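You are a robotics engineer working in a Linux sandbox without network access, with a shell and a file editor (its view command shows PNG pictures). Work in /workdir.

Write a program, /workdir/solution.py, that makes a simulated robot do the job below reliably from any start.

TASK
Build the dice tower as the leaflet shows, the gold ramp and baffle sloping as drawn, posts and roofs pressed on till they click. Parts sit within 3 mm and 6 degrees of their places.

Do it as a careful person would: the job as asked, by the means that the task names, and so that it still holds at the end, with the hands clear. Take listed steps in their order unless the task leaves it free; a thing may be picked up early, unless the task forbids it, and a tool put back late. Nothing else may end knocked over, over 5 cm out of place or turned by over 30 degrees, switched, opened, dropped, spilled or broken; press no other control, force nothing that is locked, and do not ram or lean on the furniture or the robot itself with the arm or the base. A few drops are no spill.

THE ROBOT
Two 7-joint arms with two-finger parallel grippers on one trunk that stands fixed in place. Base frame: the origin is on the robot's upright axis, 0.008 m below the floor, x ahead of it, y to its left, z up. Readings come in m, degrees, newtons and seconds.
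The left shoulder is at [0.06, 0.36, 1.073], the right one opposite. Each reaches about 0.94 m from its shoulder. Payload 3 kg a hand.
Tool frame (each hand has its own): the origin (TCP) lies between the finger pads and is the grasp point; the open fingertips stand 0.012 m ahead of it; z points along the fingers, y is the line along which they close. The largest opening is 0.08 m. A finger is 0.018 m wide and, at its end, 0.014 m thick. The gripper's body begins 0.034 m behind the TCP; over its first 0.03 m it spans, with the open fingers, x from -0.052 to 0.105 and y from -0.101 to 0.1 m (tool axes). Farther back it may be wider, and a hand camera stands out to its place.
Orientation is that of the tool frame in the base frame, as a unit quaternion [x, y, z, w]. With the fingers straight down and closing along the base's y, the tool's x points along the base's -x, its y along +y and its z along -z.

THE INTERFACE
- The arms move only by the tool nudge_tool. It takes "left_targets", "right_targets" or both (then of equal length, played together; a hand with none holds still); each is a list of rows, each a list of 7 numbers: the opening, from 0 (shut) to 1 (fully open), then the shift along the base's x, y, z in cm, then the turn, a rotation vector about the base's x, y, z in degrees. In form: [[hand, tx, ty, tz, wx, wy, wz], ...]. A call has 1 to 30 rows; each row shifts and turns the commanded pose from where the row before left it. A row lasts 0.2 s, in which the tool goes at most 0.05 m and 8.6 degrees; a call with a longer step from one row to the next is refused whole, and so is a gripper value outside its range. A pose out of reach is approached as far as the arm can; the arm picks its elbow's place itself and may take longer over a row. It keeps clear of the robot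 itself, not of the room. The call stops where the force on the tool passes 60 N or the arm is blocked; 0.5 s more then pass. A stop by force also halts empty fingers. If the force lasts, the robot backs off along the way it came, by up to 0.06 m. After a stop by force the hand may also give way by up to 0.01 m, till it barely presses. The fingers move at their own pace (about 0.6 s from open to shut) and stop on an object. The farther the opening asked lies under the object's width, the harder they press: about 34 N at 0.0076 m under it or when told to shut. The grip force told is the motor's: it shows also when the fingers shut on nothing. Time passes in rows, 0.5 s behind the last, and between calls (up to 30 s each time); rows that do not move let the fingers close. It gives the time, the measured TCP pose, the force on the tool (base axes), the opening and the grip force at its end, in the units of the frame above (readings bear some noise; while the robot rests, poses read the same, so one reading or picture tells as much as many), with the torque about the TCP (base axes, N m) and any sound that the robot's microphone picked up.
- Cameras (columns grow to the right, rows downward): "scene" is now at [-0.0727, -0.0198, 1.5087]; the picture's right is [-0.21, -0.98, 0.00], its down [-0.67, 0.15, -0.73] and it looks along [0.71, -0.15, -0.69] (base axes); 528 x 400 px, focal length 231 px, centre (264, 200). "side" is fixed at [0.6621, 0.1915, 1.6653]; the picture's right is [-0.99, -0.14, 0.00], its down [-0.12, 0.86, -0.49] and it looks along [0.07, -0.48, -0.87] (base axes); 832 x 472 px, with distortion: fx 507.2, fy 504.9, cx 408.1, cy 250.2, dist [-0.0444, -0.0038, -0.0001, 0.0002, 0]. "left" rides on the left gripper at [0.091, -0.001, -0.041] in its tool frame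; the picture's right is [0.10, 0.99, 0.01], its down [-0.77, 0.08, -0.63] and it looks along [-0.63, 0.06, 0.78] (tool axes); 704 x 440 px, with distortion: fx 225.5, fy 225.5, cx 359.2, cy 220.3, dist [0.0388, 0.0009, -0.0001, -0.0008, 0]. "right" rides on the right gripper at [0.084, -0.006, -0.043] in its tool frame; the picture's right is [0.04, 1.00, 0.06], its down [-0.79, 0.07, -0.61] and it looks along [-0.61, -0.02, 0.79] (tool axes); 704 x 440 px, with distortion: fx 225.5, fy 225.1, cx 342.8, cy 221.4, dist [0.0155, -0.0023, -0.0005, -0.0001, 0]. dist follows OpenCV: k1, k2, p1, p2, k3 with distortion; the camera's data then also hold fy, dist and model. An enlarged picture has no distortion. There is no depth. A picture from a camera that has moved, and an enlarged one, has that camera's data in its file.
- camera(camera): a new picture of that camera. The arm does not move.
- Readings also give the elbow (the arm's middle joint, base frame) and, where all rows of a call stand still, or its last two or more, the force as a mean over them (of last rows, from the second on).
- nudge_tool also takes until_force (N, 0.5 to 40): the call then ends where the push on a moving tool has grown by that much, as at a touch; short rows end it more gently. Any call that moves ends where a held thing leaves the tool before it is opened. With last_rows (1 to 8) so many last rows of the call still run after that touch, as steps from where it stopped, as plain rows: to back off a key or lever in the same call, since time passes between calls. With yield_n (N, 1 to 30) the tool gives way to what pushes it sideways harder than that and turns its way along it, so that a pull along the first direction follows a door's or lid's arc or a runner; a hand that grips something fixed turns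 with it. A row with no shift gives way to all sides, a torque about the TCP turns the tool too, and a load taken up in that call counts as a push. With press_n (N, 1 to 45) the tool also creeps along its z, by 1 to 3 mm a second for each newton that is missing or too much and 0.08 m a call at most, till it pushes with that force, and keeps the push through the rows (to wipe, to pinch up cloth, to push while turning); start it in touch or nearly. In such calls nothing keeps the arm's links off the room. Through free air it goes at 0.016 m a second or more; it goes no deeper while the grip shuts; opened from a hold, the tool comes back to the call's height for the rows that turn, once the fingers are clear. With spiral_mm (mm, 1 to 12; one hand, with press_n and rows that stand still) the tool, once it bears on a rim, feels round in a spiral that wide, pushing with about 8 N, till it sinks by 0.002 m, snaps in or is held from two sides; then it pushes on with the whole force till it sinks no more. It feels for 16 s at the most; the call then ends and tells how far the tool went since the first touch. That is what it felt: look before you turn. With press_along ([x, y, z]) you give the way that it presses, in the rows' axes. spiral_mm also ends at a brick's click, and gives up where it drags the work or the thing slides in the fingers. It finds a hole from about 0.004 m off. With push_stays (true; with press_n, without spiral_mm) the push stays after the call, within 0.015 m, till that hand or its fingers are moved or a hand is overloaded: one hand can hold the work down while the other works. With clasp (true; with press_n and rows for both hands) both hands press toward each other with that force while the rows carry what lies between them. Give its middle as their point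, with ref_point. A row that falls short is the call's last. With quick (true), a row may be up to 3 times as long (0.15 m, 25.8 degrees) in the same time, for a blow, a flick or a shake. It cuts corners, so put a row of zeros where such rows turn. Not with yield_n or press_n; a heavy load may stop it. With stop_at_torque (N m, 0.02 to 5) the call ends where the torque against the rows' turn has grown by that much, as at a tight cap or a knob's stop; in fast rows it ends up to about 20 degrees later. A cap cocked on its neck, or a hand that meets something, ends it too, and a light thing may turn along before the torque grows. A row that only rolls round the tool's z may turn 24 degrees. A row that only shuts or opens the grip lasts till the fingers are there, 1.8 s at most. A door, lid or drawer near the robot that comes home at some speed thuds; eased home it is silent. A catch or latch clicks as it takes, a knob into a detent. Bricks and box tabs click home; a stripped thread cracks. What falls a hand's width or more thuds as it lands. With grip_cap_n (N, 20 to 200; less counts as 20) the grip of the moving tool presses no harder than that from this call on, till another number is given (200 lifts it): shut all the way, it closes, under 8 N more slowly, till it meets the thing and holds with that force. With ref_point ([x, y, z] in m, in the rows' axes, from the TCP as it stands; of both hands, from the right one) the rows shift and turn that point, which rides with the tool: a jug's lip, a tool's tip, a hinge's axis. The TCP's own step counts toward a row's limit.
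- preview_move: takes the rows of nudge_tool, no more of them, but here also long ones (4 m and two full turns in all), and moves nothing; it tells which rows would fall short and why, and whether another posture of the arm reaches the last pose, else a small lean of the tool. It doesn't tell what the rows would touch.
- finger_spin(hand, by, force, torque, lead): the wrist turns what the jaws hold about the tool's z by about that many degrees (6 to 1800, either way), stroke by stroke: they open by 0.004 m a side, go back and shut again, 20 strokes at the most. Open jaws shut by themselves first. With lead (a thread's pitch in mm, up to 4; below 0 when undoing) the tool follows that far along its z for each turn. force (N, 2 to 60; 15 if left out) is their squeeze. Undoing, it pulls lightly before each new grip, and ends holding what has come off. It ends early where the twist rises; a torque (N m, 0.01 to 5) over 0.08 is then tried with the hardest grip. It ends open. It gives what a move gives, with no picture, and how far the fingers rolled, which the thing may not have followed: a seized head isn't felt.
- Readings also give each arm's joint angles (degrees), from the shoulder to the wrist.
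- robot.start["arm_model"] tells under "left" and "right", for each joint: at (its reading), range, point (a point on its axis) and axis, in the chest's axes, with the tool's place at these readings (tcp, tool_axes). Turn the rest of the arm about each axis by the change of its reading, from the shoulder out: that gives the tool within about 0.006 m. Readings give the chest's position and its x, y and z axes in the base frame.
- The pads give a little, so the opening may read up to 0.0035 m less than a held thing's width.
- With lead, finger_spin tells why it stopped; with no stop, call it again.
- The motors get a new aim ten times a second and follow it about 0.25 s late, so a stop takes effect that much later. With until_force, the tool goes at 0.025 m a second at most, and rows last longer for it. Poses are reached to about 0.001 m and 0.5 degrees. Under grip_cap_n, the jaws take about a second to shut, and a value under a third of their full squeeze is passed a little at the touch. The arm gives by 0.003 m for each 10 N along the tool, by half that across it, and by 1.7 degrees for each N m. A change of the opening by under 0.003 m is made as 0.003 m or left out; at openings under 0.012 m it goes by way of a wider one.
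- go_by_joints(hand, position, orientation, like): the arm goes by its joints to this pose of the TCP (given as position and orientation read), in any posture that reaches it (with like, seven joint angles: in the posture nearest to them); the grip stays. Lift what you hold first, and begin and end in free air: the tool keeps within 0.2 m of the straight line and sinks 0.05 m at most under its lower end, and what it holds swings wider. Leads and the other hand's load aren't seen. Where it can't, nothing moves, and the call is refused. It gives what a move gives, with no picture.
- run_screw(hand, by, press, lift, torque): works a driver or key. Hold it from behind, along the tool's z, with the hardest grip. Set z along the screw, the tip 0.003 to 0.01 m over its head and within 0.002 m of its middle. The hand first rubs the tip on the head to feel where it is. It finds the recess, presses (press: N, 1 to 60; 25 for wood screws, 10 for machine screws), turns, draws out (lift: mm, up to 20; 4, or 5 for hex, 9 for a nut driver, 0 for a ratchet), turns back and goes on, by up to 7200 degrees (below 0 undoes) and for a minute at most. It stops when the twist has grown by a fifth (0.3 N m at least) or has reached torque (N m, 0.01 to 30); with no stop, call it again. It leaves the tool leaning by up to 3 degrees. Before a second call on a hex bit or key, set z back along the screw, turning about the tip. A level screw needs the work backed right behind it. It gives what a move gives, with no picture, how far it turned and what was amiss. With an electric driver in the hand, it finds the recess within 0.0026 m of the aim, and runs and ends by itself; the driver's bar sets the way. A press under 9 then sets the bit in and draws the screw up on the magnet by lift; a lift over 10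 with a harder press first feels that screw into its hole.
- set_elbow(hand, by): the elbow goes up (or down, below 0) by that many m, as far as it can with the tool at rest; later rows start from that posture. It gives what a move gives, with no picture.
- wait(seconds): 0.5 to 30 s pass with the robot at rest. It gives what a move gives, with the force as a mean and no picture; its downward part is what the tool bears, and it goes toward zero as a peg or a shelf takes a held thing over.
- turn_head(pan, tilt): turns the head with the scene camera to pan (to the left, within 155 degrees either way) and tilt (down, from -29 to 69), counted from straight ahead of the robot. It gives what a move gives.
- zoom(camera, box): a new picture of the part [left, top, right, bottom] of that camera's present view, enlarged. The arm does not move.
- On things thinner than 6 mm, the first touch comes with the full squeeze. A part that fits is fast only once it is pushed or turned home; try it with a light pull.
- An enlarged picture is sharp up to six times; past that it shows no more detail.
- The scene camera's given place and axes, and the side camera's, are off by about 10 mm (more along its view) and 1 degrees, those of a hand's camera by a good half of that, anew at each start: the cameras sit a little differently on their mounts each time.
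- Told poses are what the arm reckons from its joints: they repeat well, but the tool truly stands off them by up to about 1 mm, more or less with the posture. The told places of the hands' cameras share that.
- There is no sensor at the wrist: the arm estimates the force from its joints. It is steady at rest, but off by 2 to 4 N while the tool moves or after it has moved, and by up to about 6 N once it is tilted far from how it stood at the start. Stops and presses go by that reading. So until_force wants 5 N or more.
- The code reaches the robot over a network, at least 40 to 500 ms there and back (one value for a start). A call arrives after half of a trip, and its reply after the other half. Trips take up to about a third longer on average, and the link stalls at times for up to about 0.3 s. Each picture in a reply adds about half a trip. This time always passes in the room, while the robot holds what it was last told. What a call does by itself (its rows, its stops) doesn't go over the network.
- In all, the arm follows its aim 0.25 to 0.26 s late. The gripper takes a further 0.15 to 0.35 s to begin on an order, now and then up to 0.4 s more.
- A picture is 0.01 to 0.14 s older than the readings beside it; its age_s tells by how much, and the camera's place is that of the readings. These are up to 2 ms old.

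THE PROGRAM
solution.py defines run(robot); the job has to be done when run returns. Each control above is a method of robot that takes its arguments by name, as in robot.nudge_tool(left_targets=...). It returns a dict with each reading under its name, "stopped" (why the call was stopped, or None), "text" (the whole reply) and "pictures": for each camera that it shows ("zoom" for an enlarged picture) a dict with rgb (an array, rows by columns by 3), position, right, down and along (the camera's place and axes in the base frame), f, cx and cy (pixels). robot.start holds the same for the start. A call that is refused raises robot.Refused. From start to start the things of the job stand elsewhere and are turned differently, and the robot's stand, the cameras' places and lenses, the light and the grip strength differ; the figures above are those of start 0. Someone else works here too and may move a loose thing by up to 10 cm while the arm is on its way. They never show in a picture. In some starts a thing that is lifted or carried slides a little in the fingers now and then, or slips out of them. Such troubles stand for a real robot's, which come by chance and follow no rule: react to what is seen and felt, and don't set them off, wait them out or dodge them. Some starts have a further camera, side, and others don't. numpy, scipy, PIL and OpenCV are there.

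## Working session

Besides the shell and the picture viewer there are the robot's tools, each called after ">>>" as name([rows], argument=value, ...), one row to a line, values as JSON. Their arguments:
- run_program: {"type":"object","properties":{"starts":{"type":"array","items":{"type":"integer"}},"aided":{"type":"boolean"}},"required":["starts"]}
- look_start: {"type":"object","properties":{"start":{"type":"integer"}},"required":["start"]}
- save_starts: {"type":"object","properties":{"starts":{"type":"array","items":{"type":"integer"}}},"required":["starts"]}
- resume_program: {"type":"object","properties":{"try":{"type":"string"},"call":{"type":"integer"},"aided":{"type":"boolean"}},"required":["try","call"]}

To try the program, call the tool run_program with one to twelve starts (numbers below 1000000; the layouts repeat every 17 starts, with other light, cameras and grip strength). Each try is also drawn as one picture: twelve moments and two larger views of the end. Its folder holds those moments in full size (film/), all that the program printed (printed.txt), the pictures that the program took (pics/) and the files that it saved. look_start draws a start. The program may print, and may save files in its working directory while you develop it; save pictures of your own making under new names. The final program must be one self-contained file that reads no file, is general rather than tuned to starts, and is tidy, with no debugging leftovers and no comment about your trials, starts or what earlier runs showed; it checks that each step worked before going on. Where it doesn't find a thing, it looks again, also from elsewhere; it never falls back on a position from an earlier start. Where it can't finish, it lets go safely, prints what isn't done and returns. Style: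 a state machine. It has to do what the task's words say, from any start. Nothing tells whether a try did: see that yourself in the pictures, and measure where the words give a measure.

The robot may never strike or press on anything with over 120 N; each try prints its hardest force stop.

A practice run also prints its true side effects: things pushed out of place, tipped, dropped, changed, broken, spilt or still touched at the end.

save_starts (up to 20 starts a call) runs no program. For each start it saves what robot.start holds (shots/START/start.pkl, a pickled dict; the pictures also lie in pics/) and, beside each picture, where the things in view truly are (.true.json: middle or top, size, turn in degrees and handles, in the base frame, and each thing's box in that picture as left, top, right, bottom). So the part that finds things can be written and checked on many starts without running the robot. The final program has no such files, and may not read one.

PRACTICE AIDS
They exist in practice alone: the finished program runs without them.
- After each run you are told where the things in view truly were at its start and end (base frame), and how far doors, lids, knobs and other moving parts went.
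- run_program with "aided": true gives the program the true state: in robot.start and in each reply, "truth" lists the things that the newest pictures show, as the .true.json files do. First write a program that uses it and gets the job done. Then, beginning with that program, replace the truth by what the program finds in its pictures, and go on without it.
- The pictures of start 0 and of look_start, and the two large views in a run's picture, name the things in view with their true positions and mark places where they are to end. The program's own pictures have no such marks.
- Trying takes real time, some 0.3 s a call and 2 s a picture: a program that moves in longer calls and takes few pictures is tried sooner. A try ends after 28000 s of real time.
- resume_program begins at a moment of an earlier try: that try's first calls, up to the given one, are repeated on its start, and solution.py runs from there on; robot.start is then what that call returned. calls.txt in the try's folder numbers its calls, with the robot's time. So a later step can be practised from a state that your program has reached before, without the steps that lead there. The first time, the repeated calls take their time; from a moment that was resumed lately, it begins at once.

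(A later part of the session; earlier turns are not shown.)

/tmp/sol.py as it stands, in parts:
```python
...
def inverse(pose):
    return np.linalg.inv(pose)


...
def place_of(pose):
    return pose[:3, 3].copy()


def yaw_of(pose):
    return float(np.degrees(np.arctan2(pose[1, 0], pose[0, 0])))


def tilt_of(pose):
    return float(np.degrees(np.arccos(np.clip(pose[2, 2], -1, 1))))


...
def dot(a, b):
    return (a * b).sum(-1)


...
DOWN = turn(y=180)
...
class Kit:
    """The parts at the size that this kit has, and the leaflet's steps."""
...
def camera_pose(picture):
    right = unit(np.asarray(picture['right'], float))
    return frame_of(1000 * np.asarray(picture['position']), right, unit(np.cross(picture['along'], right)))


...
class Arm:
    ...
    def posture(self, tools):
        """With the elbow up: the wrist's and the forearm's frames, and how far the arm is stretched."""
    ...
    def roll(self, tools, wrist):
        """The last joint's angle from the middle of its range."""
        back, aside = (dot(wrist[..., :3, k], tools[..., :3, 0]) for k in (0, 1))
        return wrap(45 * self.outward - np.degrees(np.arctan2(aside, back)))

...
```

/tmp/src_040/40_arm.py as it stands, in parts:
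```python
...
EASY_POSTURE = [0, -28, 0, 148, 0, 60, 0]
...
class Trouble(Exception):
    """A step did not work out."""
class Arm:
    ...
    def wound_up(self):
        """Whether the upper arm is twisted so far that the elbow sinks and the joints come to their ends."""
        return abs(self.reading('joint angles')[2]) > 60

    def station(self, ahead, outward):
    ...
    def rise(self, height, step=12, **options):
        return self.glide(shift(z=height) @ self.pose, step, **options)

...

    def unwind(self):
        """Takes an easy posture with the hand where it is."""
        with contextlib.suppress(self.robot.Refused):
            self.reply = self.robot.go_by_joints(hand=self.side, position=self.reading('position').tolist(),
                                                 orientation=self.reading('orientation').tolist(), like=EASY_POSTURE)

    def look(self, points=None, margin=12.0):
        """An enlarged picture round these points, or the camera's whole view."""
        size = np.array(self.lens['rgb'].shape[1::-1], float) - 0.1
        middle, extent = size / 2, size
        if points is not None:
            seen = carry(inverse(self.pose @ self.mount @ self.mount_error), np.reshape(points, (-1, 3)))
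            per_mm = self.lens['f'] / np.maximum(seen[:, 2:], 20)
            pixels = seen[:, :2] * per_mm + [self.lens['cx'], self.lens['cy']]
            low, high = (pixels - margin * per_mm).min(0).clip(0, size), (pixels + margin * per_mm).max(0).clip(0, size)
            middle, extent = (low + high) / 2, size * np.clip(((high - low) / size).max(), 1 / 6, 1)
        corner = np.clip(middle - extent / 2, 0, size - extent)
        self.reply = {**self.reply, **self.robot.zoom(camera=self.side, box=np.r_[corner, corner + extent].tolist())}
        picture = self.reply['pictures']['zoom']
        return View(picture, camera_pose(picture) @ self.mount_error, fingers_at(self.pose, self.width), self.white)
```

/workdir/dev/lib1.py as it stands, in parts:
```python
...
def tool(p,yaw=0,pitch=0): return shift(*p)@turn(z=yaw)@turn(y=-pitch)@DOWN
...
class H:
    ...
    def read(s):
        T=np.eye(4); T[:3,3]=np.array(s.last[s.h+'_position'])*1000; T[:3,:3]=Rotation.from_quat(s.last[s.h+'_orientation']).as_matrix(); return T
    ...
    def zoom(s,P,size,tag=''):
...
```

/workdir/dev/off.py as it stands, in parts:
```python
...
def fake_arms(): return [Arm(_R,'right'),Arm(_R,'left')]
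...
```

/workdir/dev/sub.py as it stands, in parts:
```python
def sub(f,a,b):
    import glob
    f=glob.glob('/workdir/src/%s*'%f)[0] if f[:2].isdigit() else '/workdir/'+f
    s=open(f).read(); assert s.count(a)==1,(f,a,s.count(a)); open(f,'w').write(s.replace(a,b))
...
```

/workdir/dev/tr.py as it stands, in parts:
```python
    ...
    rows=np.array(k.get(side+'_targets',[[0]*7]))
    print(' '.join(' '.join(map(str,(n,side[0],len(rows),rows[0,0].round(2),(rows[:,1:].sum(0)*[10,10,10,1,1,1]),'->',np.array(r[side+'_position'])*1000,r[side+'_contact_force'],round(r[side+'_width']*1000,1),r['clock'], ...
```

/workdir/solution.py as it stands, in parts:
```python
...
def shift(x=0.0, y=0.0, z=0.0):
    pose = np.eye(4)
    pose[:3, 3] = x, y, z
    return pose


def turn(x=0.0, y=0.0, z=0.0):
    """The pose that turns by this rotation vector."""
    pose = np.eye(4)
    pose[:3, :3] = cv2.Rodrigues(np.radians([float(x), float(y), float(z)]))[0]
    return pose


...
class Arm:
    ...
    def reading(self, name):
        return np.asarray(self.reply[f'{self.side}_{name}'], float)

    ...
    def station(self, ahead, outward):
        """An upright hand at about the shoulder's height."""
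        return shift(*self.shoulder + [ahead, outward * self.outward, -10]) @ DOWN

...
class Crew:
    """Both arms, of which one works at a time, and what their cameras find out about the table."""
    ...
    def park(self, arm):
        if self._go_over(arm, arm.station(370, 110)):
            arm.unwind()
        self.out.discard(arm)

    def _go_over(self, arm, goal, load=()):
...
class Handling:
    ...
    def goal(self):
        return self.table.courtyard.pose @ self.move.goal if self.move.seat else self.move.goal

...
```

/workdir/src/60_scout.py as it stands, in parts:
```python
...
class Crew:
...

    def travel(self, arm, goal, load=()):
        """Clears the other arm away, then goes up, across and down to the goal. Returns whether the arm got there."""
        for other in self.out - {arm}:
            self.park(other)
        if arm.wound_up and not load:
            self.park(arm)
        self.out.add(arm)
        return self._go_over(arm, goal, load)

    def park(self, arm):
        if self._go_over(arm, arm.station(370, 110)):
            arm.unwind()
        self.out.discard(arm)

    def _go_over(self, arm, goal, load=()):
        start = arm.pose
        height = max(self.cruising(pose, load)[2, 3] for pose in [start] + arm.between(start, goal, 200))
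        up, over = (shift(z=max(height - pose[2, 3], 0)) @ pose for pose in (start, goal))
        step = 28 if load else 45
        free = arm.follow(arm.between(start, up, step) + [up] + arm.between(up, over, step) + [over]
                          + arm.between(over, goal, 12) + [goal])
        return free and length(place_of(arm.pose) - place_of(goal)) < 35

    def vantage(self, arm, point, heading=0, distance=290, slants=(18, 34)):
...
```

View /tmp/v.png

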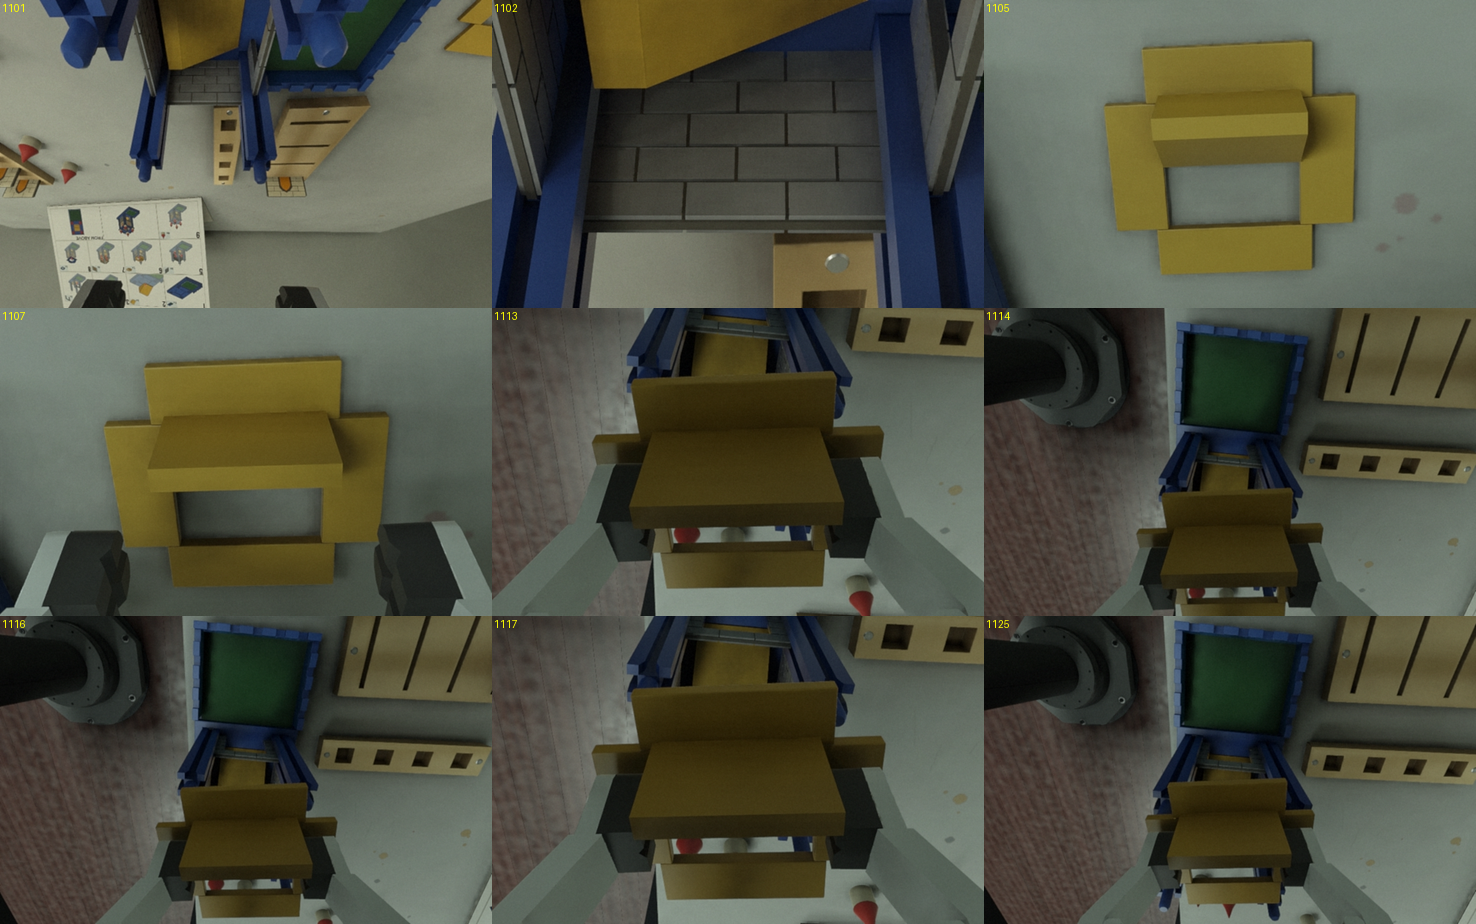

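```bash
cd /workdir && cat > /tmp/a.py <<'E'
exec(open('/workdir/dev/off.py').read())
arms=fake_arms(); a=arms[1]
for n in (1107,1113,1116,1125,1134,1143,1146,1183,1186,1233):
    j=json.load(open('/workdir/runs/040_start3012/pics/%d_zoom.json'%n)); tool=camera_pose(j)@inverse(a.mount)
    w,f,s=a.posture(tool)
    print(n,place_of(tool),'yaw %.1f lean %.1f'%(yaw_of(tool),tilt_of(tool@DOWN)),tool[:3,2],'roll %.0f stretch %.0f'%(a.roll(tool,w),s),dot(f[:3,0],tool[:3,2]).round(2))
E
python3 /tmp/a.py; awk '$1>=1030 && $1<=1075' runs/040_start3012/calls.txt | tr '\n' ';' | sed 's/ s nudge_tool//g'; grep -c go_by runs/040_start3012/calls.txt
```

```text
1107 [619.37 144.32 782.54] yaw 159.6 lean 16.9 [-0.28  0.06 -0.96] roll 43 stretch 579 0.57
1113 [611.7  -34.06 902.69] yaw 85.6 lean 16.3 [-0.02  0.28 -0.96] roll -5 stretch 632 0.38
1116 [611.59 -35.1  902.38] yaw 85.2 lean 16.3 [-0.02  0.28 -0.96] roll -5 stretch 632 0.38
1125 [611.7  -35.41 875.52] yaw 85.0 lean 16.4 [-0.02  0.28 -0.96] roll -4 stretch 632 0.41
1134 [610.91 -46.79 875.56] yaw 81.2 lean 16.8 [ 0.    0.29 -0.96] roll -7 stretch 636 0.41
1143 [610.96 -47.21 875.99] yaw 81.2 lean 16.8 [ 0.    0.29 -0.96] roll -7 stretch 637 0.41
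1146 [610.95 -47.23 876.01] yaw 81.2 lean 16.8 [ 0.    0.29 -0.96] roll -7 stretch 637 0.41
1183 [611.22 -48.24 876.27] yaw 80.7 lean 16.8 [ 0.    0.29 -0.96] roll -7 stretch 637 0.4
1186 [611.24 -48.26 876.29] yaw 80.7 lean 16.7 [ 0.    0.29 -0.96] roll -7 stretch 637 0.4
1233 [611.63 -52.22 868.97] yaw 78.3 lean 16.9 [ 0.01  0.29 -0.96] roll -9 stretch 639 0.41
1030 3017.4;1031 3017.6 s zoom;1032 3018.3 s zoom;1033 3044.0;1034 3047.9;1035 3048.1 s zoom;1036 3051.1;1037 3051.3 s zoom;1038 3052.8;1039 3055.2;1040 3056.9;1041 3058.7;1042 3063.4;1043 3063.6 s zoom;1044 3064.5 s zoom;1045 3066.0;1046 3066.2 s zoom;1047 3066.6 s zoom;1048 3068.9;1049 3069.8;1050 3070.8;1051 3071.7;1052 3072.6;1053 3076.7;1054 3077.6;1055 3077.8 s zoom;1056 3078.1 s zoom;1057 3082.1;1058 3083.0;1059 3083.9;1060 3084.8;1061 3085.7;1062 3087.3;1063 3088.2;1064 3088.4 s zoom;1065 3088.8 s zoom;1066 3091.1;1067 3092.0;1068 3092.9;1069 3093.8;1070 3094.7;1071 3096.2;1072 3097.1;1073 3097.3 s zoom;1074 3098.2 s zoom;1075 3099.7;28
```

```bash
cd /workdir && cat > /tmp/x_post.py <<'E'
def run(robot):
    np.set_printoptions(suppress=True, precision=0)
    crew = Crew(robot); right, left = crew.arms
    crew.park(right); crew.park(left)
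    def T(x, y, z, yaw, lean=0): return shift(x, y, z) @ turn(z=yaw) @ turn(y=lean) @ turn(z=180) @ DOWN
    for variant in (0, 1):
        for arm, goals in ((left, [T(619, 144, 940, 160, -16), T(611, -34, 940, 85, -16)]), (left, [T(760, 60, 940, 180)]), (left, [T(640, -60, 940, 180)]), (right, [T(600, -200, 940, 180), T(760, -60, 940, 180)]), (right, [T(640, -620, 940, 180)]), (right, [T(520, -330, 940, 180), T(640, 0, 940, 180)])):
            crew.park(arm); out = [arm.reading('joint angles')[:3]]
            if variant:
                p = arm.station(600, -60)
                arm.reply = robot.go_by_joints(hand=arm.side, position=(place_of(p) / 1000).tolist(), orientation=[0, 1, 0, 0], like=[0, 15, 0, 105, 0, 60, 0]); out.append(arm.reading('joint angles'))
            for g in goals:
                out += [crew._go_over(arm, g), arm.reading('joint angles')[:3]]
            print(variant, arm.side, *out)
            crew.park(arm)
E
cat src/[0-9]*.py /tmp/x_post.py > solution.py
```

```text
(no output)
```

>>> run_program(starts=[3012], aided=true)

```text
start 3012: the program ran to its end; ended at 208 s after 76 calls; force stops 0; side effects: none; picture: runs/041_start3012/film.png
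truly, at the start (base frame, m): tower courtyard middle [0.828, -0.184, 0.749], turned -131.0 degrees; dice ramp middle [0.783, 0.135, 0.75], turned -86.0 degrees; gate wall middle [0.814, 0.046, 0.762], turned -91.0 degrees; window wall middle [0.855, 0.045, 0.762], turned -91.0 degrees; plain wall middle [0.773, 0.047, 0.762], turned -91.0 degrees; window wall middle [0.762, -0.423, 0.762], turned -91.0 degrees; plain wall middle [0.721, -0.422, 0.762], turned -91.0 degrees; window wall middle [0.803, -0.424, 0.762], turned -91.0 degrees; plain wall middle [0.732, 0.048, 0.762], turned -91.0 degrees; window wall middle [0.844, -0.425, 0.762], turned -91.0 degrees; dice baffle middle [0.637, 0.152, 0.749], turned -101.0 degrees; battlement crown middle [0.731, -0.574, 0.743], turned -107.0 degrees; grooved post middle [0.73, -0.052, 0.798], turned -91.0 degrees; grooved post middle [0.771, -0.053, 0.798], turned -91.0 degrees; grooved post middle [0.812, -0.054, 0.798], turned -91.0 degrees; grooved post middle [0.853, -0.055, 0.798], turned -91.0 degrees
truly, at the end (base frame, m): tower courtyard middle [0.828, -0.184, 0.749], turned -131.0 degrees; dice ramp middle [0.783, 0.135, 0.75], turned -86.0 degrees; gate wall middle [0.814, 0.046, 0.762], turned -91.0 degrees; window wall middle [0.855, 0.045, 0.762], turned -91.0 degrees; plain wall middle [0.773, 0.047, 0.762], turned -91.0 degrees; window wall middle [0.762, -0.423, 0.762], turned -91.0 degrees; plain wall middle [0.721, -0.422, 0.762], turned -91.0 degrees; window wall middle [0.803, -0.424, 0.762], turned -91.0 degrees; plain wall middle [0.732, 0.048, 0.762], turned -91.0 degrees; window wall middle [0.844, -0.425, 0.762], turned -91.0 degrees; dice baffle middle [0.637, 0.152, 0.749], turned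 -101.0 degrees; battlement crown middle [0.731, -0.574, 0.743], turned -107.0 degrees; grooved post middle [0.73, -0.052, 0.798], turned -91.0 degrees; grooved post middle [0.771, -0.053, 0.798], turned -91.0 degrees; grooved post middle [0.812, -0.054, 0.798], turned -91.0 degrees; grooved post middle [0.853, -0.055, 0.798], turned -91.0 degrees
0 left [ -4. -29. -12.] True [15. 26.  7.] True [26. 37. 17.]
0 left [ -7. -28. -10.] True [18. 48.  8.]
0 left [ -7. -28.  -9.] True [23. 38. 16.]
0 right [ -7. -28.  -9.] True [ 8. 12.  9.] True [18. 48.  9.]
0 right [ -7. -28.  -9.] True [-11.  24. -14.]
0 right [ -7. -28.  -9.] True [ 1. -3.  2.] True [22. 32. 12.]
1 left [ -7. -28.  -9.] [  4.  10.   2. 107.  -0.  63.   6.] True [13. 26. 10.] True [24. 37. 19.]
1 left [ -6. -28. -10.] [  4.  10.   2. 107.  -1.  63.   6.] True [19. 48.  6.]
1 left [ -5. -29. -11.] [  5.  10.   0. 107.   0.  63.   6.] True [28. 38. 10.]
1 right [ -6. -28. -10.] [  4.  10.   2. 107.  -1.  63.   6.] True [10. 12.  7.] True [19. 48.  7.]
1 right [ -5. -28. -11.] [  5.  10.   1. 107.  -0.  63.   6.] True [-15.  24. -10.]
1 right [ -8. -28.  -8.] [  2.  10.   3. 107.  -1.  63.   6.] True [ 1. -3.  2.] True [22. 32. 12.]
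```

```bash
cd /workdir && for r in 3012 3004; do awk '{if ($4=="go_by_joints"|| NF>4) printf "%s(%.1f%s) ", $1, $2-t, $5; t=$2}' runs/040_start$r/calls.txt; echo; done; grep -c go_by runs/040*/calls.txt | sed 's/.*start//' | tr '\n' ' '; python3 - <<'E'
from PIL import Image
import glob
f=sorted(glob.glob('/workdir/runs/040_start3012/film/*.png')); print(f)
out=Image.new('RGB',(1280,400))
for i,n in enumerate(f[-2:]): out.paste(Image.open(n).resize((640,400)),(640*i,0))
out.save('/tmp/v.png')
E
```

```text
2(0.9) 12(0.9) 122(1.7) 147(1.2) 248(1.3) 303(1.3) 414(1.8) 418(0.9) 479(1.4) 483(0.9) 535(1.2) 539(1.0) 599(2.0) 603(1.0) 652(1.7) 656(1.0) 688(0.9) 771(1.6) 809(0.9) 813(0.9) 873(1.7) 877(0.9) 896(4.8) 937(1.6) 941(0.9) 1002(1.7) 1006(1.0) 1203(5.2) 
2(1.2) 12(1.6) 57(1.4) 71(1.3) 96(1.4) 127(2.4) 132(1.2) 160(2.6) 172(1.3) 197(5.2) 202(1.2) 230(2.3) 242(1.2) 267(2.1) 308(1.4) 312(1.3) 336(1.6) 364(2.2) 376(1.2) 380(1.3) 440(1.3) 444(1.2) 468(1.4) 496(2.1) 508(1.2) 526(1.5) 531(1.3) 559(2.3) 571(1.2) 603(1.2) 742(1.7) 801(1.8) 835(1.2) 864(1.1) 1030(2.1) 1085(1.4) 1207(1.5) 1209(1.2) 
3004/calls.txt:38 3005/calls.txt:16 3006/calls.txt:12 3007/calls.txt:15 3008/calls.txt:8 3009/calls.txt:4 3010/calls.txt:14 3011/calls.txt:14 3012/calls.txt:28 3013/calls.txt:4 3014/calls.txt:10 3015/calls.txt:12 ['/workdir/runs/040_start3012/film/00_0s.png', '/workdir/runs/040_start3012/film/01_44s.png', '/workdir/runs/040_start3012/film/02_119s.png', '/workdir/runs/040_start3012/film/03_293s.png', '/workdir/runs/040_start3012/film/04_454s.png', '/workdir/runs/040_start3012/film/05_699s.png', '/workdir/runs/040_start3012/film/06_1012s.png', '/workdir/runs/040_start3012/film/07_1248s.png', '/workdir/runs/040_start3012/film/08_1549s.png', '/workdir/runs/040_start3012/film/09_2163s.png',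 '/workdir/runs/040_start3012/film/10_2676s.png', '/workdir/runs/040_start3012/film/11_3260s.png']
```

View /tmp/v.png

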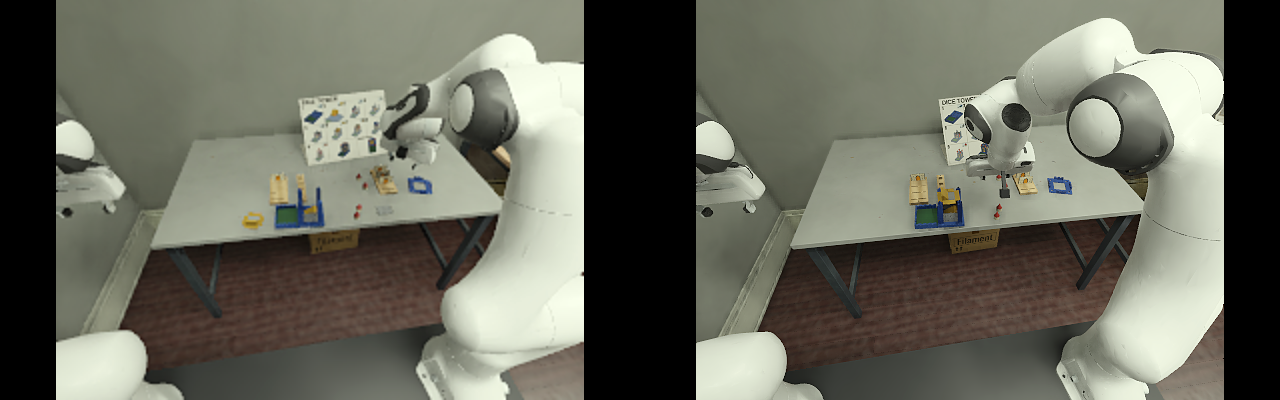

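```bash
cd /workdir && python3 - <<'E'
exec(open('/workdir/dev/sub.py').read())
f='/workdir/src/60_scout.py'; s=open(f).read()
a=s.index('    def travel(self, arm, goal, load=()):'); b=s.index('    def _go_over(')
s=s[:a]+'''    def travel(self, arm, goal, load=()):
        """Clears the other arm away, then goes up, across and down to the goal. Returns whether the arm got there.

        An empty arm that gets stuck or wound up sets out once more from its easy posture.
        """
        for other in self.out - {arm}:
            self.park(other)
        arrived = self._go_over(arm, goal, load)
        if load or arrived and not arm.wound_up:
            return arrived
        self.park(arm)
        return self._go_over(arm, goal)

    def park(self, arm):
        station = arm.station(370, 110)
        arrived = self._go_over(arm, station)
        if not arrived:
            arm.rise(70)
        if not (arm.unwind_to(station) or arrived):
            raise Trouble(f'the {arm.side} arm does not get out of the way')
        self.out.discard(arm)

'''+s[b:]
open(f,'w').write(s)
sub('60','''        start = arm.pose
        height = max(''','''        self.out.add(arm)
        start = arm.pose
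        height = max(''')
f='/workdir/src/40_arm.py'; s=open(f).read()
a=s.index('    def unwind(self):'); b=s.index('    def look(')
s=s[:a]+'''    def unwind_to(self, goal):
        """Goes by the joints to a pose, in an easy posture. Returns whether it got there."""
        try:
            self.reply = self.robot.go_by_joints(
                hand=self.side, position=(place_of(goal) / 1000).tolist(),
                orientation=Rotation.from_matrix(goal[:3, :3]).as_quat().tolist(), like=EASY_POSTURE)
        except self.robot.Refused:
            return False
        return not self.reply['stopped']

'''+s[b:]
open(f,'w').write(s)
sub('40','''        """Whether the upper arm is twisted so far that the elbow sinks and the joints come to their ends."""
        return abs(self.reading('joint angles')[2]) > 60
''','''        """Whether the upper arm or the forearm is twisted so far that the joints may come to their ends."""
        angles = abs(self.reading('joint angles'))
        return angles[2] > 60 or angles[4] > 125
''')
import glob
P=sorted(int(f.split('/')[-1].split('_')[0]) for f in glob.glob('/workdir/runs/040_start3014/pics/*zoom.png'))
C=[int(l.split()[0]) for l in open('/workdir/runs/040_start3014/calls.txt') if 'zoom' in l]
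print(len(P),len(C),[(p,c) for p,c in zip(P,C) if 375<p<460])
import pickle,numpy as np
for d in sorted(glob.glob('/workdir/runs/032*/trace.pkl')+glob.glob('/workdir/runs/027*/trace.pkl')):
    T=pickle.load(open(d,'rb')); A=np.array([r[s+'_joint angles'] for n,(name,s,k,r) in T.items() if s+'_joint angles' in r]); print(d[14:27],abs(A[:,4]).max(),(abs(A[:,4])>125).sum(),A[:,5].min(),end=' | ')
E
awk '$1>=355 && $1<=435 {printf "%s:%.1f%s ", $1, $2-t, substr($4,1,1)} {t=$2}' runs/040_start3014/calls.txt
grep -n "def _wall" -A22 src/20_kit.py
cat > /tmp/x_probe.py <<'E'
def run(robot):
    s = robot.start
    print(s['right_position'], s['right_orientation'], s['right_width'])
    r = robot.zoom(camera='right', box=[200, 150, 500, 400])
    for t in r['truth']:
        if t['middle'][2] > 0.86: print(t)
    robot.camera(camera='scene')
E
cp /tmp/x_probe.py solution.py
```

```text
248 248 [(380, 337), (382, 339), (394, 351), (395, 352), (397, 354), (398, 355), (403, 360), (404, 361), (411, 367), (412, 368), (422, 378), (423, 379), (425, 381), (426, 382), (433, 389), (434, 390), (445, 400), (446, 401), (457, 412), (458, 413)]
027_start12/t 39.3 0 27.6 | 027_start6/tr 38.6 0 21.7 | 027_start9/tr 35.2 0 27.7 | 032_start2012 87.7 0 21.1 | 032_start2013 55.2 0 23.5 | 032_start2014 140.3 8 12.5 | 032_start2015 136.3 7 26.1 | 032_start2016 43.4 0 -11.2 | 032_start2017 117.2 0 -33.2 | 032_start2018 164.2 20 -10.5 | 032_start2021 108.3 0 1.6 | 032_start2024 135.6 10 22.2 | 032_start2026 150.2 11 14.3 | 355:0.4z 356:2.7n 357:0.9n 358:2.3n 359:1.1n 360:0.1z 361:0.5z 362:2.6n 363:0.9n 364:0.9n 365:2.1n 366:1.1n 367:0.2z 368:0.3z 369:2.7n 370:0.9n 371:0.9n 372:0.9n 373:0.9n 374:3.2n 375:3.4n 376:1.9n 377:2.1n 378:0.2z 379:1.0z 380:1.7n 381:0.2z 382:0.4z 383:2.6n 384:0.9n 385:3.9n 386:3.4n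 387:1.7n 388:1.8n 389:0.1z 390:0.4z 391:2.5n 392:1.0n 393:0.9n 394:0.9n 395:0.9n 396:4.0n 397:3.3n 398:2.1n 399:1.7n 400:0.2z 401:0.4z 402:3.0n 403:0.9n 404:0.8n 405:0.9n 406:1.0n 407:6.7n 408:2.8n 409:1.7n 410:1.3n 411:1.7n 412:0.2z 413:0.8z 414:34.6n 415:0.2z 416:2.8n 417:0.2z 418:1.7n 419:2.1n 420:1.7n 421:1.7n 422:4.3n 423:0.1z 424:1.0z 425:1.9n 426:0.2z 427:0.4z 428:2.6n 429:0.9n 430:0.9n 431:6.7n 432:2.4n 433:1.7n 434:1.2n 435:1.8n 167:    def _wall(self, name):
168-        gate = name == 'gate wall'
169-        jamb = hull(box(-2.1, 2.1, 20, 30.6, 0, 50), box(-1.7, 1.7, 33, 33, 2, 48))
170-        solids = [box(-2.1, 2.1, -20, 20, 40 if gate else 0, 50), jamb, jamb * [1, -1, 1]]
171-        lines = [((20 if gate else 11, z), (30.2, z)) for z in grid([10, 20, 30, 40], [-0.3, 0.3]).sum(1)]
172-        lines += [((30.2, 0), (30.2, 50)), ((20, 10), (20, 20)), ((20, 30), (20, 40)), ((10, 40), (10, 50))]
173-        if name == 'window wall':
174-            lines += outline([(0, 11.5), (8, 11.5), (8, 29), (5, 35), (0, 39)], closed=False)
175-            lines += outline([(10.7, 10), (10.7, 33), (6.5, 39), (0, 43)], closed=False)
176-        joints = [np.c_[[x, x], line] * [1, side, 1] for line in lines for x in (-2.1, 2.1) for side in (-1, 1)]
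177-        holds = [((0, 0, 43), (90,), span(20, 10), 4, 0), ((0, 0, 44), (0,), span(50, 5), 66, 1)]
178-        rescues = [((0, 0, z), (0,), leans, 66, cost, shallow) for z in (44, 32, 20, 8)
179-                   for leans, cost, shallow in ((span(170, 10), 2, False), (SIDELONG, 4, True))]
180-        return Kind(name, None, self.scale, solids, joints, turns=2, holds=holds, rescues=rescues,
181-                    tips=((0, 0), (0, 90)), relay=40.0)
182-
183-    def _crown(self):
184-        side = [box(27, 52, -52, 52, 0, 5), box(46, 52, -22, 22, 5, 14)]
185-        side += [box(46, 52, y, y + 10, 14, 19) for y in (-22, -5, 12)]
186-        holes = sum(map(outline, four_ways([ring(4.7, 5, CORNER, CORNER)])), [])
187-        return Kind('crown', 'blue', self.scale, four_ways(side), holes, turns=4,
188-                    holds=[((49, 0, 17), (90, 270), span(20, 10), 6, 0)],
189-                    tops=[(point, 0) for point in four_ways([(33, 0, 5)])])
```

>>> resume_program(try="040_start3014", call=350, aided=true)

```text
start 3014: the program crashed; ended at 768 s after 1 calls; force stops 0; side effects: keep low1 is still touched; picture: runs/042_start3014/film.png
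truly, at the start (base frame, m): tower courtyard middle [0.741, -0.26, 0.764], turned -90.0 degrees; dice ramp middle [0.885, 0.114, 0.765], turned -77.0 degrees; gate wall middle [0.79, -0.5, 0.777], turned -98.0 degrees; window wall middle [0.814, -0.029, 0.777], turned 82.0 degrees; plain wall middle [0.707, -0.488, 0.777], turned 82.0 degrees; window wall middle [0.856, -0.034, 0.777], turned -98.0 degrees; plain wall middle [0.665, -0.482, 0.777], turned 82.0 degrees; window wall middle [0.749, -0.494, 0.777], turned -98.0 degrees; plain wall middle [0.772, -0.023, 0.777], turned 82.0 degrees; window wall middle [0.73, -0.017, 0.777], turned -98.0 degrees; dice baffle middle [0.782, 0.118, 0.764], turned -103.0 degrees; battlement crown middle [0.642, -0.658, 0.759], turned -137.0 degrees; grooved post middle [0.717, -0.116, 0.815], turned -98.0 degrees; grooved post middle [0.758, -0.122, 0.815], turned -98.0 degrees; grooved post middle [0.8, -0.128, 0.815], turned -98.0 degrees; grooved post middle [0.842, -0.133, 0.815], turned -98.0 degrees
truly, at the end (base frame, m): tower courtyard middle [0.601, -0.178, 0.764], turned -8.0 degrees; dice ramp middle [0.607, -0.136, 0.776], turned -8.0 degrees; gate wall middle [0.602, -0.172, 0.789], turned 172.0 degrees; window wall middle [0.814, -0.029, 0.777], turned 82.0 degrees; plain wall middle [0.617, -0.101, 0.933], turned -8.0 degrees; window wall middle [0.856, -0.034, 0.777], turned -98.0 degrees; plain wall middle [0.644, -0.141, 0.789], turned 82.0 degrees; window wall middle [0.749, -0.494, 0.777], turned -98.0 degrees; plain wall middle [0.772, -0.023, 0.777], turned 82.0 degrees; window wall middle [0.73, -0.017, 0.777], turned -98.0 degrees; dice baffle middle [0.782, 0.118, 0.764], turned -103.0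 degrees; battlement crown middle [0.642, -0.658, 0.759], turned -137.0 degrees; grooved post middle [0.648, -0.104, 0.817], turned -98.0 degrees; grooved post middle [0.639, -0.177, 0.817], turned -8.0 degrees; grooved post middle [0.576, -0.094, 0.817], turned -8.0 degrees; grooved post middle [0.566, -0.167, 0.817], turned -8.0 degrees
[0.612, -0.1001, 0.9502] [0.069, 0.998, -0.001, 0.001] 0.0035
Traceback (most recent call last):
  File "solution.py", line 6, in run
    if t['middle'][2] > 0.86: print(t)
       ~^^^^^^^^^^
KeyError: 'middle'
```

```bash
cd /workdir; cat src/30_vision.py
```

```text
# ------------------------------------------------------------------ vision

SLANTS = 12
# For each colour: its hue, how far the hue may be off, and its least saturation.
COLOURS = {'red': (2, 16, 0.45), 'warm': (42, 28, 0.2), 'green': (135, 45, 0.2), 'blue': (222, 28, 0.25)}


class View:
    """An enlarged picture, with the camera's pose and the (shape, pose) pairs that ride before it."""

    def __init__(self, picture, pose, blockers=(), white=1.0):
        self.pose, self.blockers, self.white = pose, list(blockers), white
        self.focal = float(picture['f'])
        self.centre = np.array([picture['cx'], picture['cy']]) - 0.5
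        self.image = cv2.GaussianBlur(np.asarray(picture['rgb'], np.float32), (0, 0), 0.9)
        self.size = np.array(self.image.shape[1::-1])
        dx = cv2.Sobel(self.image, cv2.CV_32F, 1, 0) / 8
        dy = cv2.Sobel(self.image, cv2.CV_32F, 0, 1) / 8
        steepness = np.sqrt((dx * dx + dy * dy).sum(2))
        unclipped = self.image.max(2) < 250
        self.faintest = max(1.5, 3.0 * float(np.median(steepness[unclipped]))) if unclipped.any() else 1.5
        self.gaps = self._gaps_to_edges(dx, dy)

    def _gaps_to_edges(self, dx, dy):
        """For each slant, the distance in quarter pixels to the nearest edge of about that slant."""
        edges = cv2.Canny((dx * 64).astype(np.int16), (dy * 64).astype(np.int16),
                          50 * self.faintest, 100 * self.faintest, L2gradient=True) > 0
        across = 0.5 * np.arctan2(2 * (dx * dy).sum(2), (dx * dx - dy * dy).sum(2)) * SLANTS / np.pi
        gaps = []
        for slant in range(SLANTS):
            alike = edges & (abs(wrap(across - slant, SLANTS)) < 1)
            gap = cv2.distanceTransform((~alike).astype(np.uint8), cv2.DIST_L2, 3)
            gaps.append((np.minimum(gap, 63) * 4).astype(np.uint8))
        return np.array(gaps)

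    @property
    def eye(self):
        return place_of(self.pose)

    def flatten(self, points):
        """Pixels of points that are given in the camera's frame."""
        return self.centre + self.focal * points[..., :2] / np.maximum(points[..., 2:], 1.0)

    def project(self, points):
        return self.flatten(carry(inverse(self.pose), points))

    def shows(self, pixels, margin=3):
        return ((pixels >= margin) & (pixels <= self.size - 1 - margin)).all(-1)

    def on_level(self, pixels, z):
        """Where the rays through these pixels meet the level z."""
        flat = (np.asarray(pixels, float) - self.centre) / self.focal
        rays = np.concatenate([flat, np.ones_like(flat[..., :1])], -1) @ self.pose[:3, :3].T
        return self.eye + rays * (z - self.eye[2]) / np.minimum(rays[..., 2:], -1e-3)

    def sample(self, pixels, image=None):
        grid = np.asarray(pixels, np.float32).reshape(len(pixels), -1, 2)
        image = self.image if image is None else image
        values = cv2.remap(image, grid, None, cv2.INTER_LINEAR, borderMode=cv2.BORDER_REPLICATE)
        return values.reshape(np.shape(pixels)[:-1] + image.shape[2:])

    def coloured(self, colour):
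        middle, width, least = COLOURS[colour]
        hue, saturation, value = cv2.split(cv2.cvtColor(self.image / np.float32(self.white), cv2.COLOR_RGB2HSV))
        mask = (abs(wrap(hue - middle)) < width) & (saturation > least) & (value > 20)
        return cv2.morphologyEx(mask.astype(np.uint8), cv2.MORPH_OPEN, np.ones((3, 3))) > 0

    def stencil(self, colour):
        """This view with nothing but the outlines of a colour in it."""
        cx, cy = self.centre + 0.5
        picture = {'f': self.focal, 'cx': cx, 'cy': cy, 'rgb': 100 * np.dstack([self.coloured(colour)] * 3)}
        return View(picture, self.pose, self.blockers)

    def covered(self, pairs, grow=0):
        """The pixels that these (shape, pose) pairs cover, widened by so many."""
        mask = np.zeros(self.image.shape[:2], np.uint8)
        for shape, pose in pairs:
            for solid in shape.solids:
                seen = carry(inverse(self.pose) @ pose, solid)
                if seen[:, 2].min() > 10:
                    cv2.fillConvexPoly(mask, cv2.convexHull(self.flatten(seen).round().astype(np.int32)), 1)
        return cv2.dilate(mask, np.ones((2 * int(grow) + 1,) * 2)) > 0

    def per_mm(self, point):
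        return self.focal / max(carry(inverse(self.pose), point)[2], 20.0)

    def closeness(self, to_camera, points, tangents, tolerance):
        """For a stack of poses, how well the edge points fall on edges, from 0 to 1."""
        pixels, normals = pixels_and_normals(self, to_camera, points, tangents)
        slant = np.round(np.arctan2(normals[..., 1], normals[..., 0]) * SLANTS / np.pi).astype(int) % SLANTS
        cell = np.clip(pixels.round().astype(int), 0, self.size - 1)
        gap = self.gaps[slant, cell[..., 1], cell[..., 0]] / 4
        return (np.maximum(1 - gap / tolerance, 0) * self.shows(pixels)).mean(-1)

    def without(self, pairs):
        """This view with no edges where these (shape, pose) pairs account for them."""
        known = np.zeros(self.image.shape[:2], np.uint8)
        points, tangents = edges_of(pairs, self, most=50000)
        strokes = self.project(points[:, None] + tangents[:, None] * [[-0.8], [0.8]])
        cv2.polylines(known, strokes.round().astype(np.int32), False, 255, 3)
        twin = copy.copy(self)
        twin.gaps = np.maximum(self.gaps, known)
        return twin

    def nearness(self):
        """For each pixel, how well it falls on an edge of whatever slant."""
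        return np.maximum(1 - self.gaps.min(0) / 8, 0)

    def lookup(self, layer, points):
        """What a layer of pixels holds where these points appear; zero outside the picture."""
        pixels = self.project(points)
        cell = np.clip(pixels.round().astype(int), 0, self.size - 1)
        return layer[cell[:, 1], cell[:, 0]] * self.shows(pixels)

    def edges_near(self, pixels, normals, reach):
        """The offset along each normal to the likeliest edge, and whether there is one."""
        steps = np.arange(-np.ceil(reach) - 2, np.ceil(reach) + 2.5)
        line = pixels[:, None] + steps[:, None] * normals[:, None]
        aside = normals[:, None, ::-1] * [-1.5, 1.5]
        profile = (self.sample(line - aside) + self.sample(line) + self.sample(line + aside)) / 3
        slope = length(profile[:, 2:] - profile[:, :-2]) / 2
        before, peak, after = slope[:, :-2], slope[:, 1:-1], slope[:, 2:]
        offsets = steps[2:-2] + 0.5 * (before - after) / np.minimum(before - 2 * peak + after, -1e-6)
        likely = (peak >= before) & (peak > after) & (peak > self.faintest) & (abs(offsets) <= reach)
        merit = np.where(likely, peak / (peak + 4 * self.faintest) * np.exp(-(offsets / reach) ** 2), 0)
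        rows, best = np.arange(len(pixels)), merit.argmax(1)
        found = merit[rows, best] > 0
        return np.where(found, offsets[rows, best], 0), found


def visible_edges(shape, pose, view, others=()):
    """The indices of the edge points that the view shows, with other (shape, pose) pairs about."""
    eye = carry(inverse(pose), view.eye)
    sight = unit(eye - shape.points)
    a, b = (sight * shape.face_a).sum(1), (sight * shape.face_b).sum(1)
    facing = np.where(shape.smooth, a * b < 0, np.maximum(a, b) > 0.05) | shape.drawn
    chosen = np.flatnonzero(facing & view.shows(view.project(carry(pose, shape.points))))
    chosen = chosen[~shape.hides(shape.points[chosen], eye, -0.1)]
    for other, other_pose in [*others, *view.blockers]:
        back = inverse(other_pose)
        chosen = chosen[~other.hides(carry(back @ pose, shape.points[chosen]), carry(back, view.eye), 0.4)]
    return chosen


def edges_of(pairs, view, others=(), most=700):
    """Points and tangents of the visible edges of several (shape, pose) pairs, in the base frame."""
    points, tangents = [], []
    for k, (shape, pose) in enumerate(pairs):
        chosen = visible_edges(shape, pose, view, [*pairs[:k], *pairs[k + 1:], *others])
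        points.append(carry(pose, shape.points[chosen]))
        tangents.append(shape.tangents[chosen] @ pose[:3, :3].T)
    points, tangents = np.vstack(points), np.vstack(tangents)
    some = np.linspace(0, len(points) - 1, min(len(points), most)).astype(int)
    return points[some], tangents[some]


def pixels_and_normals(view, to_camera, points, tangents):
    """Where edge points appear, and the edges' normals there; to_camera may be a stack of poses."""
    pixels = view.flatten(carry(to_camera, points))
    along = unit(view.flatten(carry(to_camera, points + 0.2 * tangents)) - pixels)
    return pixels, along[..., ::-1] * [-1, 1]


def adjust(sightings, spread, reaches):
    """Least squares on edges. A sighting is (view, points, tangents, to_camera(values)).

    The values start at zero and are held to it by their spread. Returns them,
    and for each sighting which of its points lie on an edge in the end.
    """
    spread = np.asarray(spread, float)
    free = np.flatnonzero(spread > 0)
    values = np.zeros(len(spread))
    for reach in reaches:
        slopes, errors, weights, matched = [], [], [], []
        for view, points, tangents, to_camera in sightings:
            now = to_camera(values)
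            pixels, normals = pixels_and_normals(view, now, points, tangents)
            per_mm = view.focal / max(carry(now, points)[:, 2].mean(), 20.0)
            span = max(2.0, reach * per_mm)
            offsets, found = view.edges_near(pixels, normals, span)
            moved = [view.flatten(carry(to_camera(values + 0.01 * np.eye(len(values))[k]), points)) for k in free]
            slopes.append(np.array([((m - pixels) * normals).sum(1) * 100 for m in moved]).T / span)
            errors.append(offsets / span)
            weights.append(found)
            matched.append(found & (abs(offsets) < max(1.2, 0.3 * per_mm)))
        slopes, errors, found = np.vstack(slopes), np.concatenate(errors), np.concatenate(weights)
        step = np.zeros(len(free))
        for width in (0.8, 0.5, 0.35, 0.3):
            weight = 4.0 * found / (1 + ((errors - slopes @ step) / width) ** 2) ** 2
            step = np.linalg.solve((slopes.T * weight) @ slopes + np.diag(spread[free] ** -2.0),
                                   (slopes.T * weight) @ errors - values[free] / spread[free] ** 2)
        values[free] += step
    return values, matched


def all_moved(change, pairs):
    return [(shape, change @ pose) for shape, pose in pairs]


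def refit(pairs, views, others, frame, spread, reaches=(2.0, 1.4, 1.0, 0.6, 0.4)):
    """Fits a rigid group by small shifts and turns in a frame.

    Returns the change of its poses and the share of its edges that was found.
    """
    def change(values):
        return frame @ moved(values) @ inverse(frame)

    sightings = [(view, *edges_of(pairs, view, others), lambda values, view=view: inverse(view.pose) @ change(values))
                 for view in views]
    sightings = [sighting for sighting in sightings if len(sighting[1]) >= 12]
    if not sightings:
        return np.eye(4), 0.0
    values, matched = adjust(sightings, spread, reaches)
    return change(values), float(np.concatenate(matched).mean())


def presence(pair, views, others):
    """The share of a thing's visible edges that the views show, give or take a little play."""
    return refit([pair], views, others, pair[1], (0.4, 0.4, 0.4, 0.6, 0.6, 0.3), (1.5, 1.0, 0.7))[1]


def least_presence(pairs, views, others):
    return min(presence(pair, views, [*pairs[:k], *pairs[k + 1:], *others]) for k, pair in enumerate(pairs))


def sweep(pairs, views, others, pivot, twists, shifts, tolerance, keep):
    """Tries a group at each twist about the pivot with each shift; returns the best distinct changes."""
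    found, drawn_at = [], None
    for twist in twists:
        turned = about(pivot, twist)
        if drawn_at is None or length(turn_between(drawn_at, turned)) > 17:
            drawn_at = turned
            seen = [(view, *edges_of(all_moved(turned, pairs), view, others, 120)) for view in views]
        stack = np.repeat([turned], len(shifts), 0)
        stack[:, :3, 3] += shifts
        scores = np.zeros(len(shifts))
        for view, points, tangents in seen:
            if len(points) >= 12:
                scores += view.closeness(inverse(view.pose) @ stack @ inverse(drawn_at), points, tangents,
                                         max(2.0, tolerance * view.per_mm(pivot)))
        found += [(scores[k], stack[k]) for k in np.argsort(-scores)[:12]]
    return distinct(found, pivot, 2 * tolerance, keep)


def distinct(scored, pivot, apart, keep):
    """The best of some (score, pose) pairs that carry the points round a pivot to places so far apart."""
    best = []
    probe = pivot + 25 * np.vstack([np.eye(3), -np.eye(3)])
    for _, pose in sorted(scored, key=lambda entry: -entry[0]):
        if all(length(carry(pose, probe) - carry(other, probe)).max() > apart for other in best):
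            best.append(pose)
        if len(best) == keep:
            break
    return best


def fits(pairs, views, others, frame, spread, guesses, reaches=(3.0, 2.0, 1.4, 1.0, 0.6, 0.4)):
    """Refits a group from each guessed change; returns the changes with their shares of edges, the best first."""
    results = []
    for guess in guesses:
        change, share = refit(all_moved(guess, pairs), views, others, guess @ frame, spread, reaches)
        results.append((change @ guess, share))
    return sorted(results, key=lambda result: -result[1])
```

```bash
cd /workdir && grep -n "vs truth" -B14 -A3 dev/hooks.py | cut -c1-260 | head -40; cat > /tmp/a.py <<'E'
exec(open('/workdir/dev/off.py').read())
kit=Kit(0.98)
tool=shift(612,-100.1,950.2); tool[:3,:3]=Rotation.from_quat([0.069, 0.998, -0.001, 0.001]).as_matrix()
def V(n):
    j=json.load(open('/workdir/runs/040_start3014/pics/%d_zoom.json'%n)); j['rgb']=np.array(Image.open('/workdir/runs/040_start3014/pics/%d_zoom.png'%n).convert('RGB'))
    return j
ims=[V(n)['rgb'] for n in (394,469,422)]
for n in (394,469,422): j=V(n); print(j['f'],j['cx'],j['cy'])
Image.fromarray(np.hstack([cv2.resize(i[:,250:450],None,fx=2,fy=2,interpolation=cv2.INTER_CUBIC) for i in ims])).save('/tmp/v.png')
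E
python3 /tmp/a.py
```

```text
71-        if out: crew.out.add(a)
72-def around(owner, name, before, after):
73-    f = getattr(owner, name)
74-    def g(*a, **k):
75-        b = before(*a, **k)
76-        try: r = f(*a, **k)
77-        except Trouble as e: log('  ', name, 'TROUBLE', e, 'shares', _SAVE.get('share')); raise
78-        after(b, r, *a, **k); return r
79-    setattr(owner, name, g)
80-def vs_truth(thing):
81-    key = thing.kind.name.split()[-1]
82-    ts = [t for t in _SAVE.get('truth') or [] if t['name'].split()[-1] == key]
83-    if not ts: return ''
84-    t = min(ts, key=lambda t: length(np.array(t['centre']) * 1000 - thing.middle))
85:    return 'vs truth %s yaw %.1f tilt %s/%.1f' % ((thing.middle - np.array(t['centre']) * 1000).round(1), wrap(yaw_of(thing.pose) - t['yaw'], 90), t['tilt'], tilt_of(thing.pose))
86-def hyp(): r = _SAVE['refits']; return [r[0], max(r[1:4]), max(r[4:7])] + r[7:] if len(r) > 4 else r
87-def _note_table(v, arm, *a, **k):
88-    c = _SAVE.get('crew')
426.4 382.1 72.1
427.6 386.3 92.5
453.6 382.1 32.2
```

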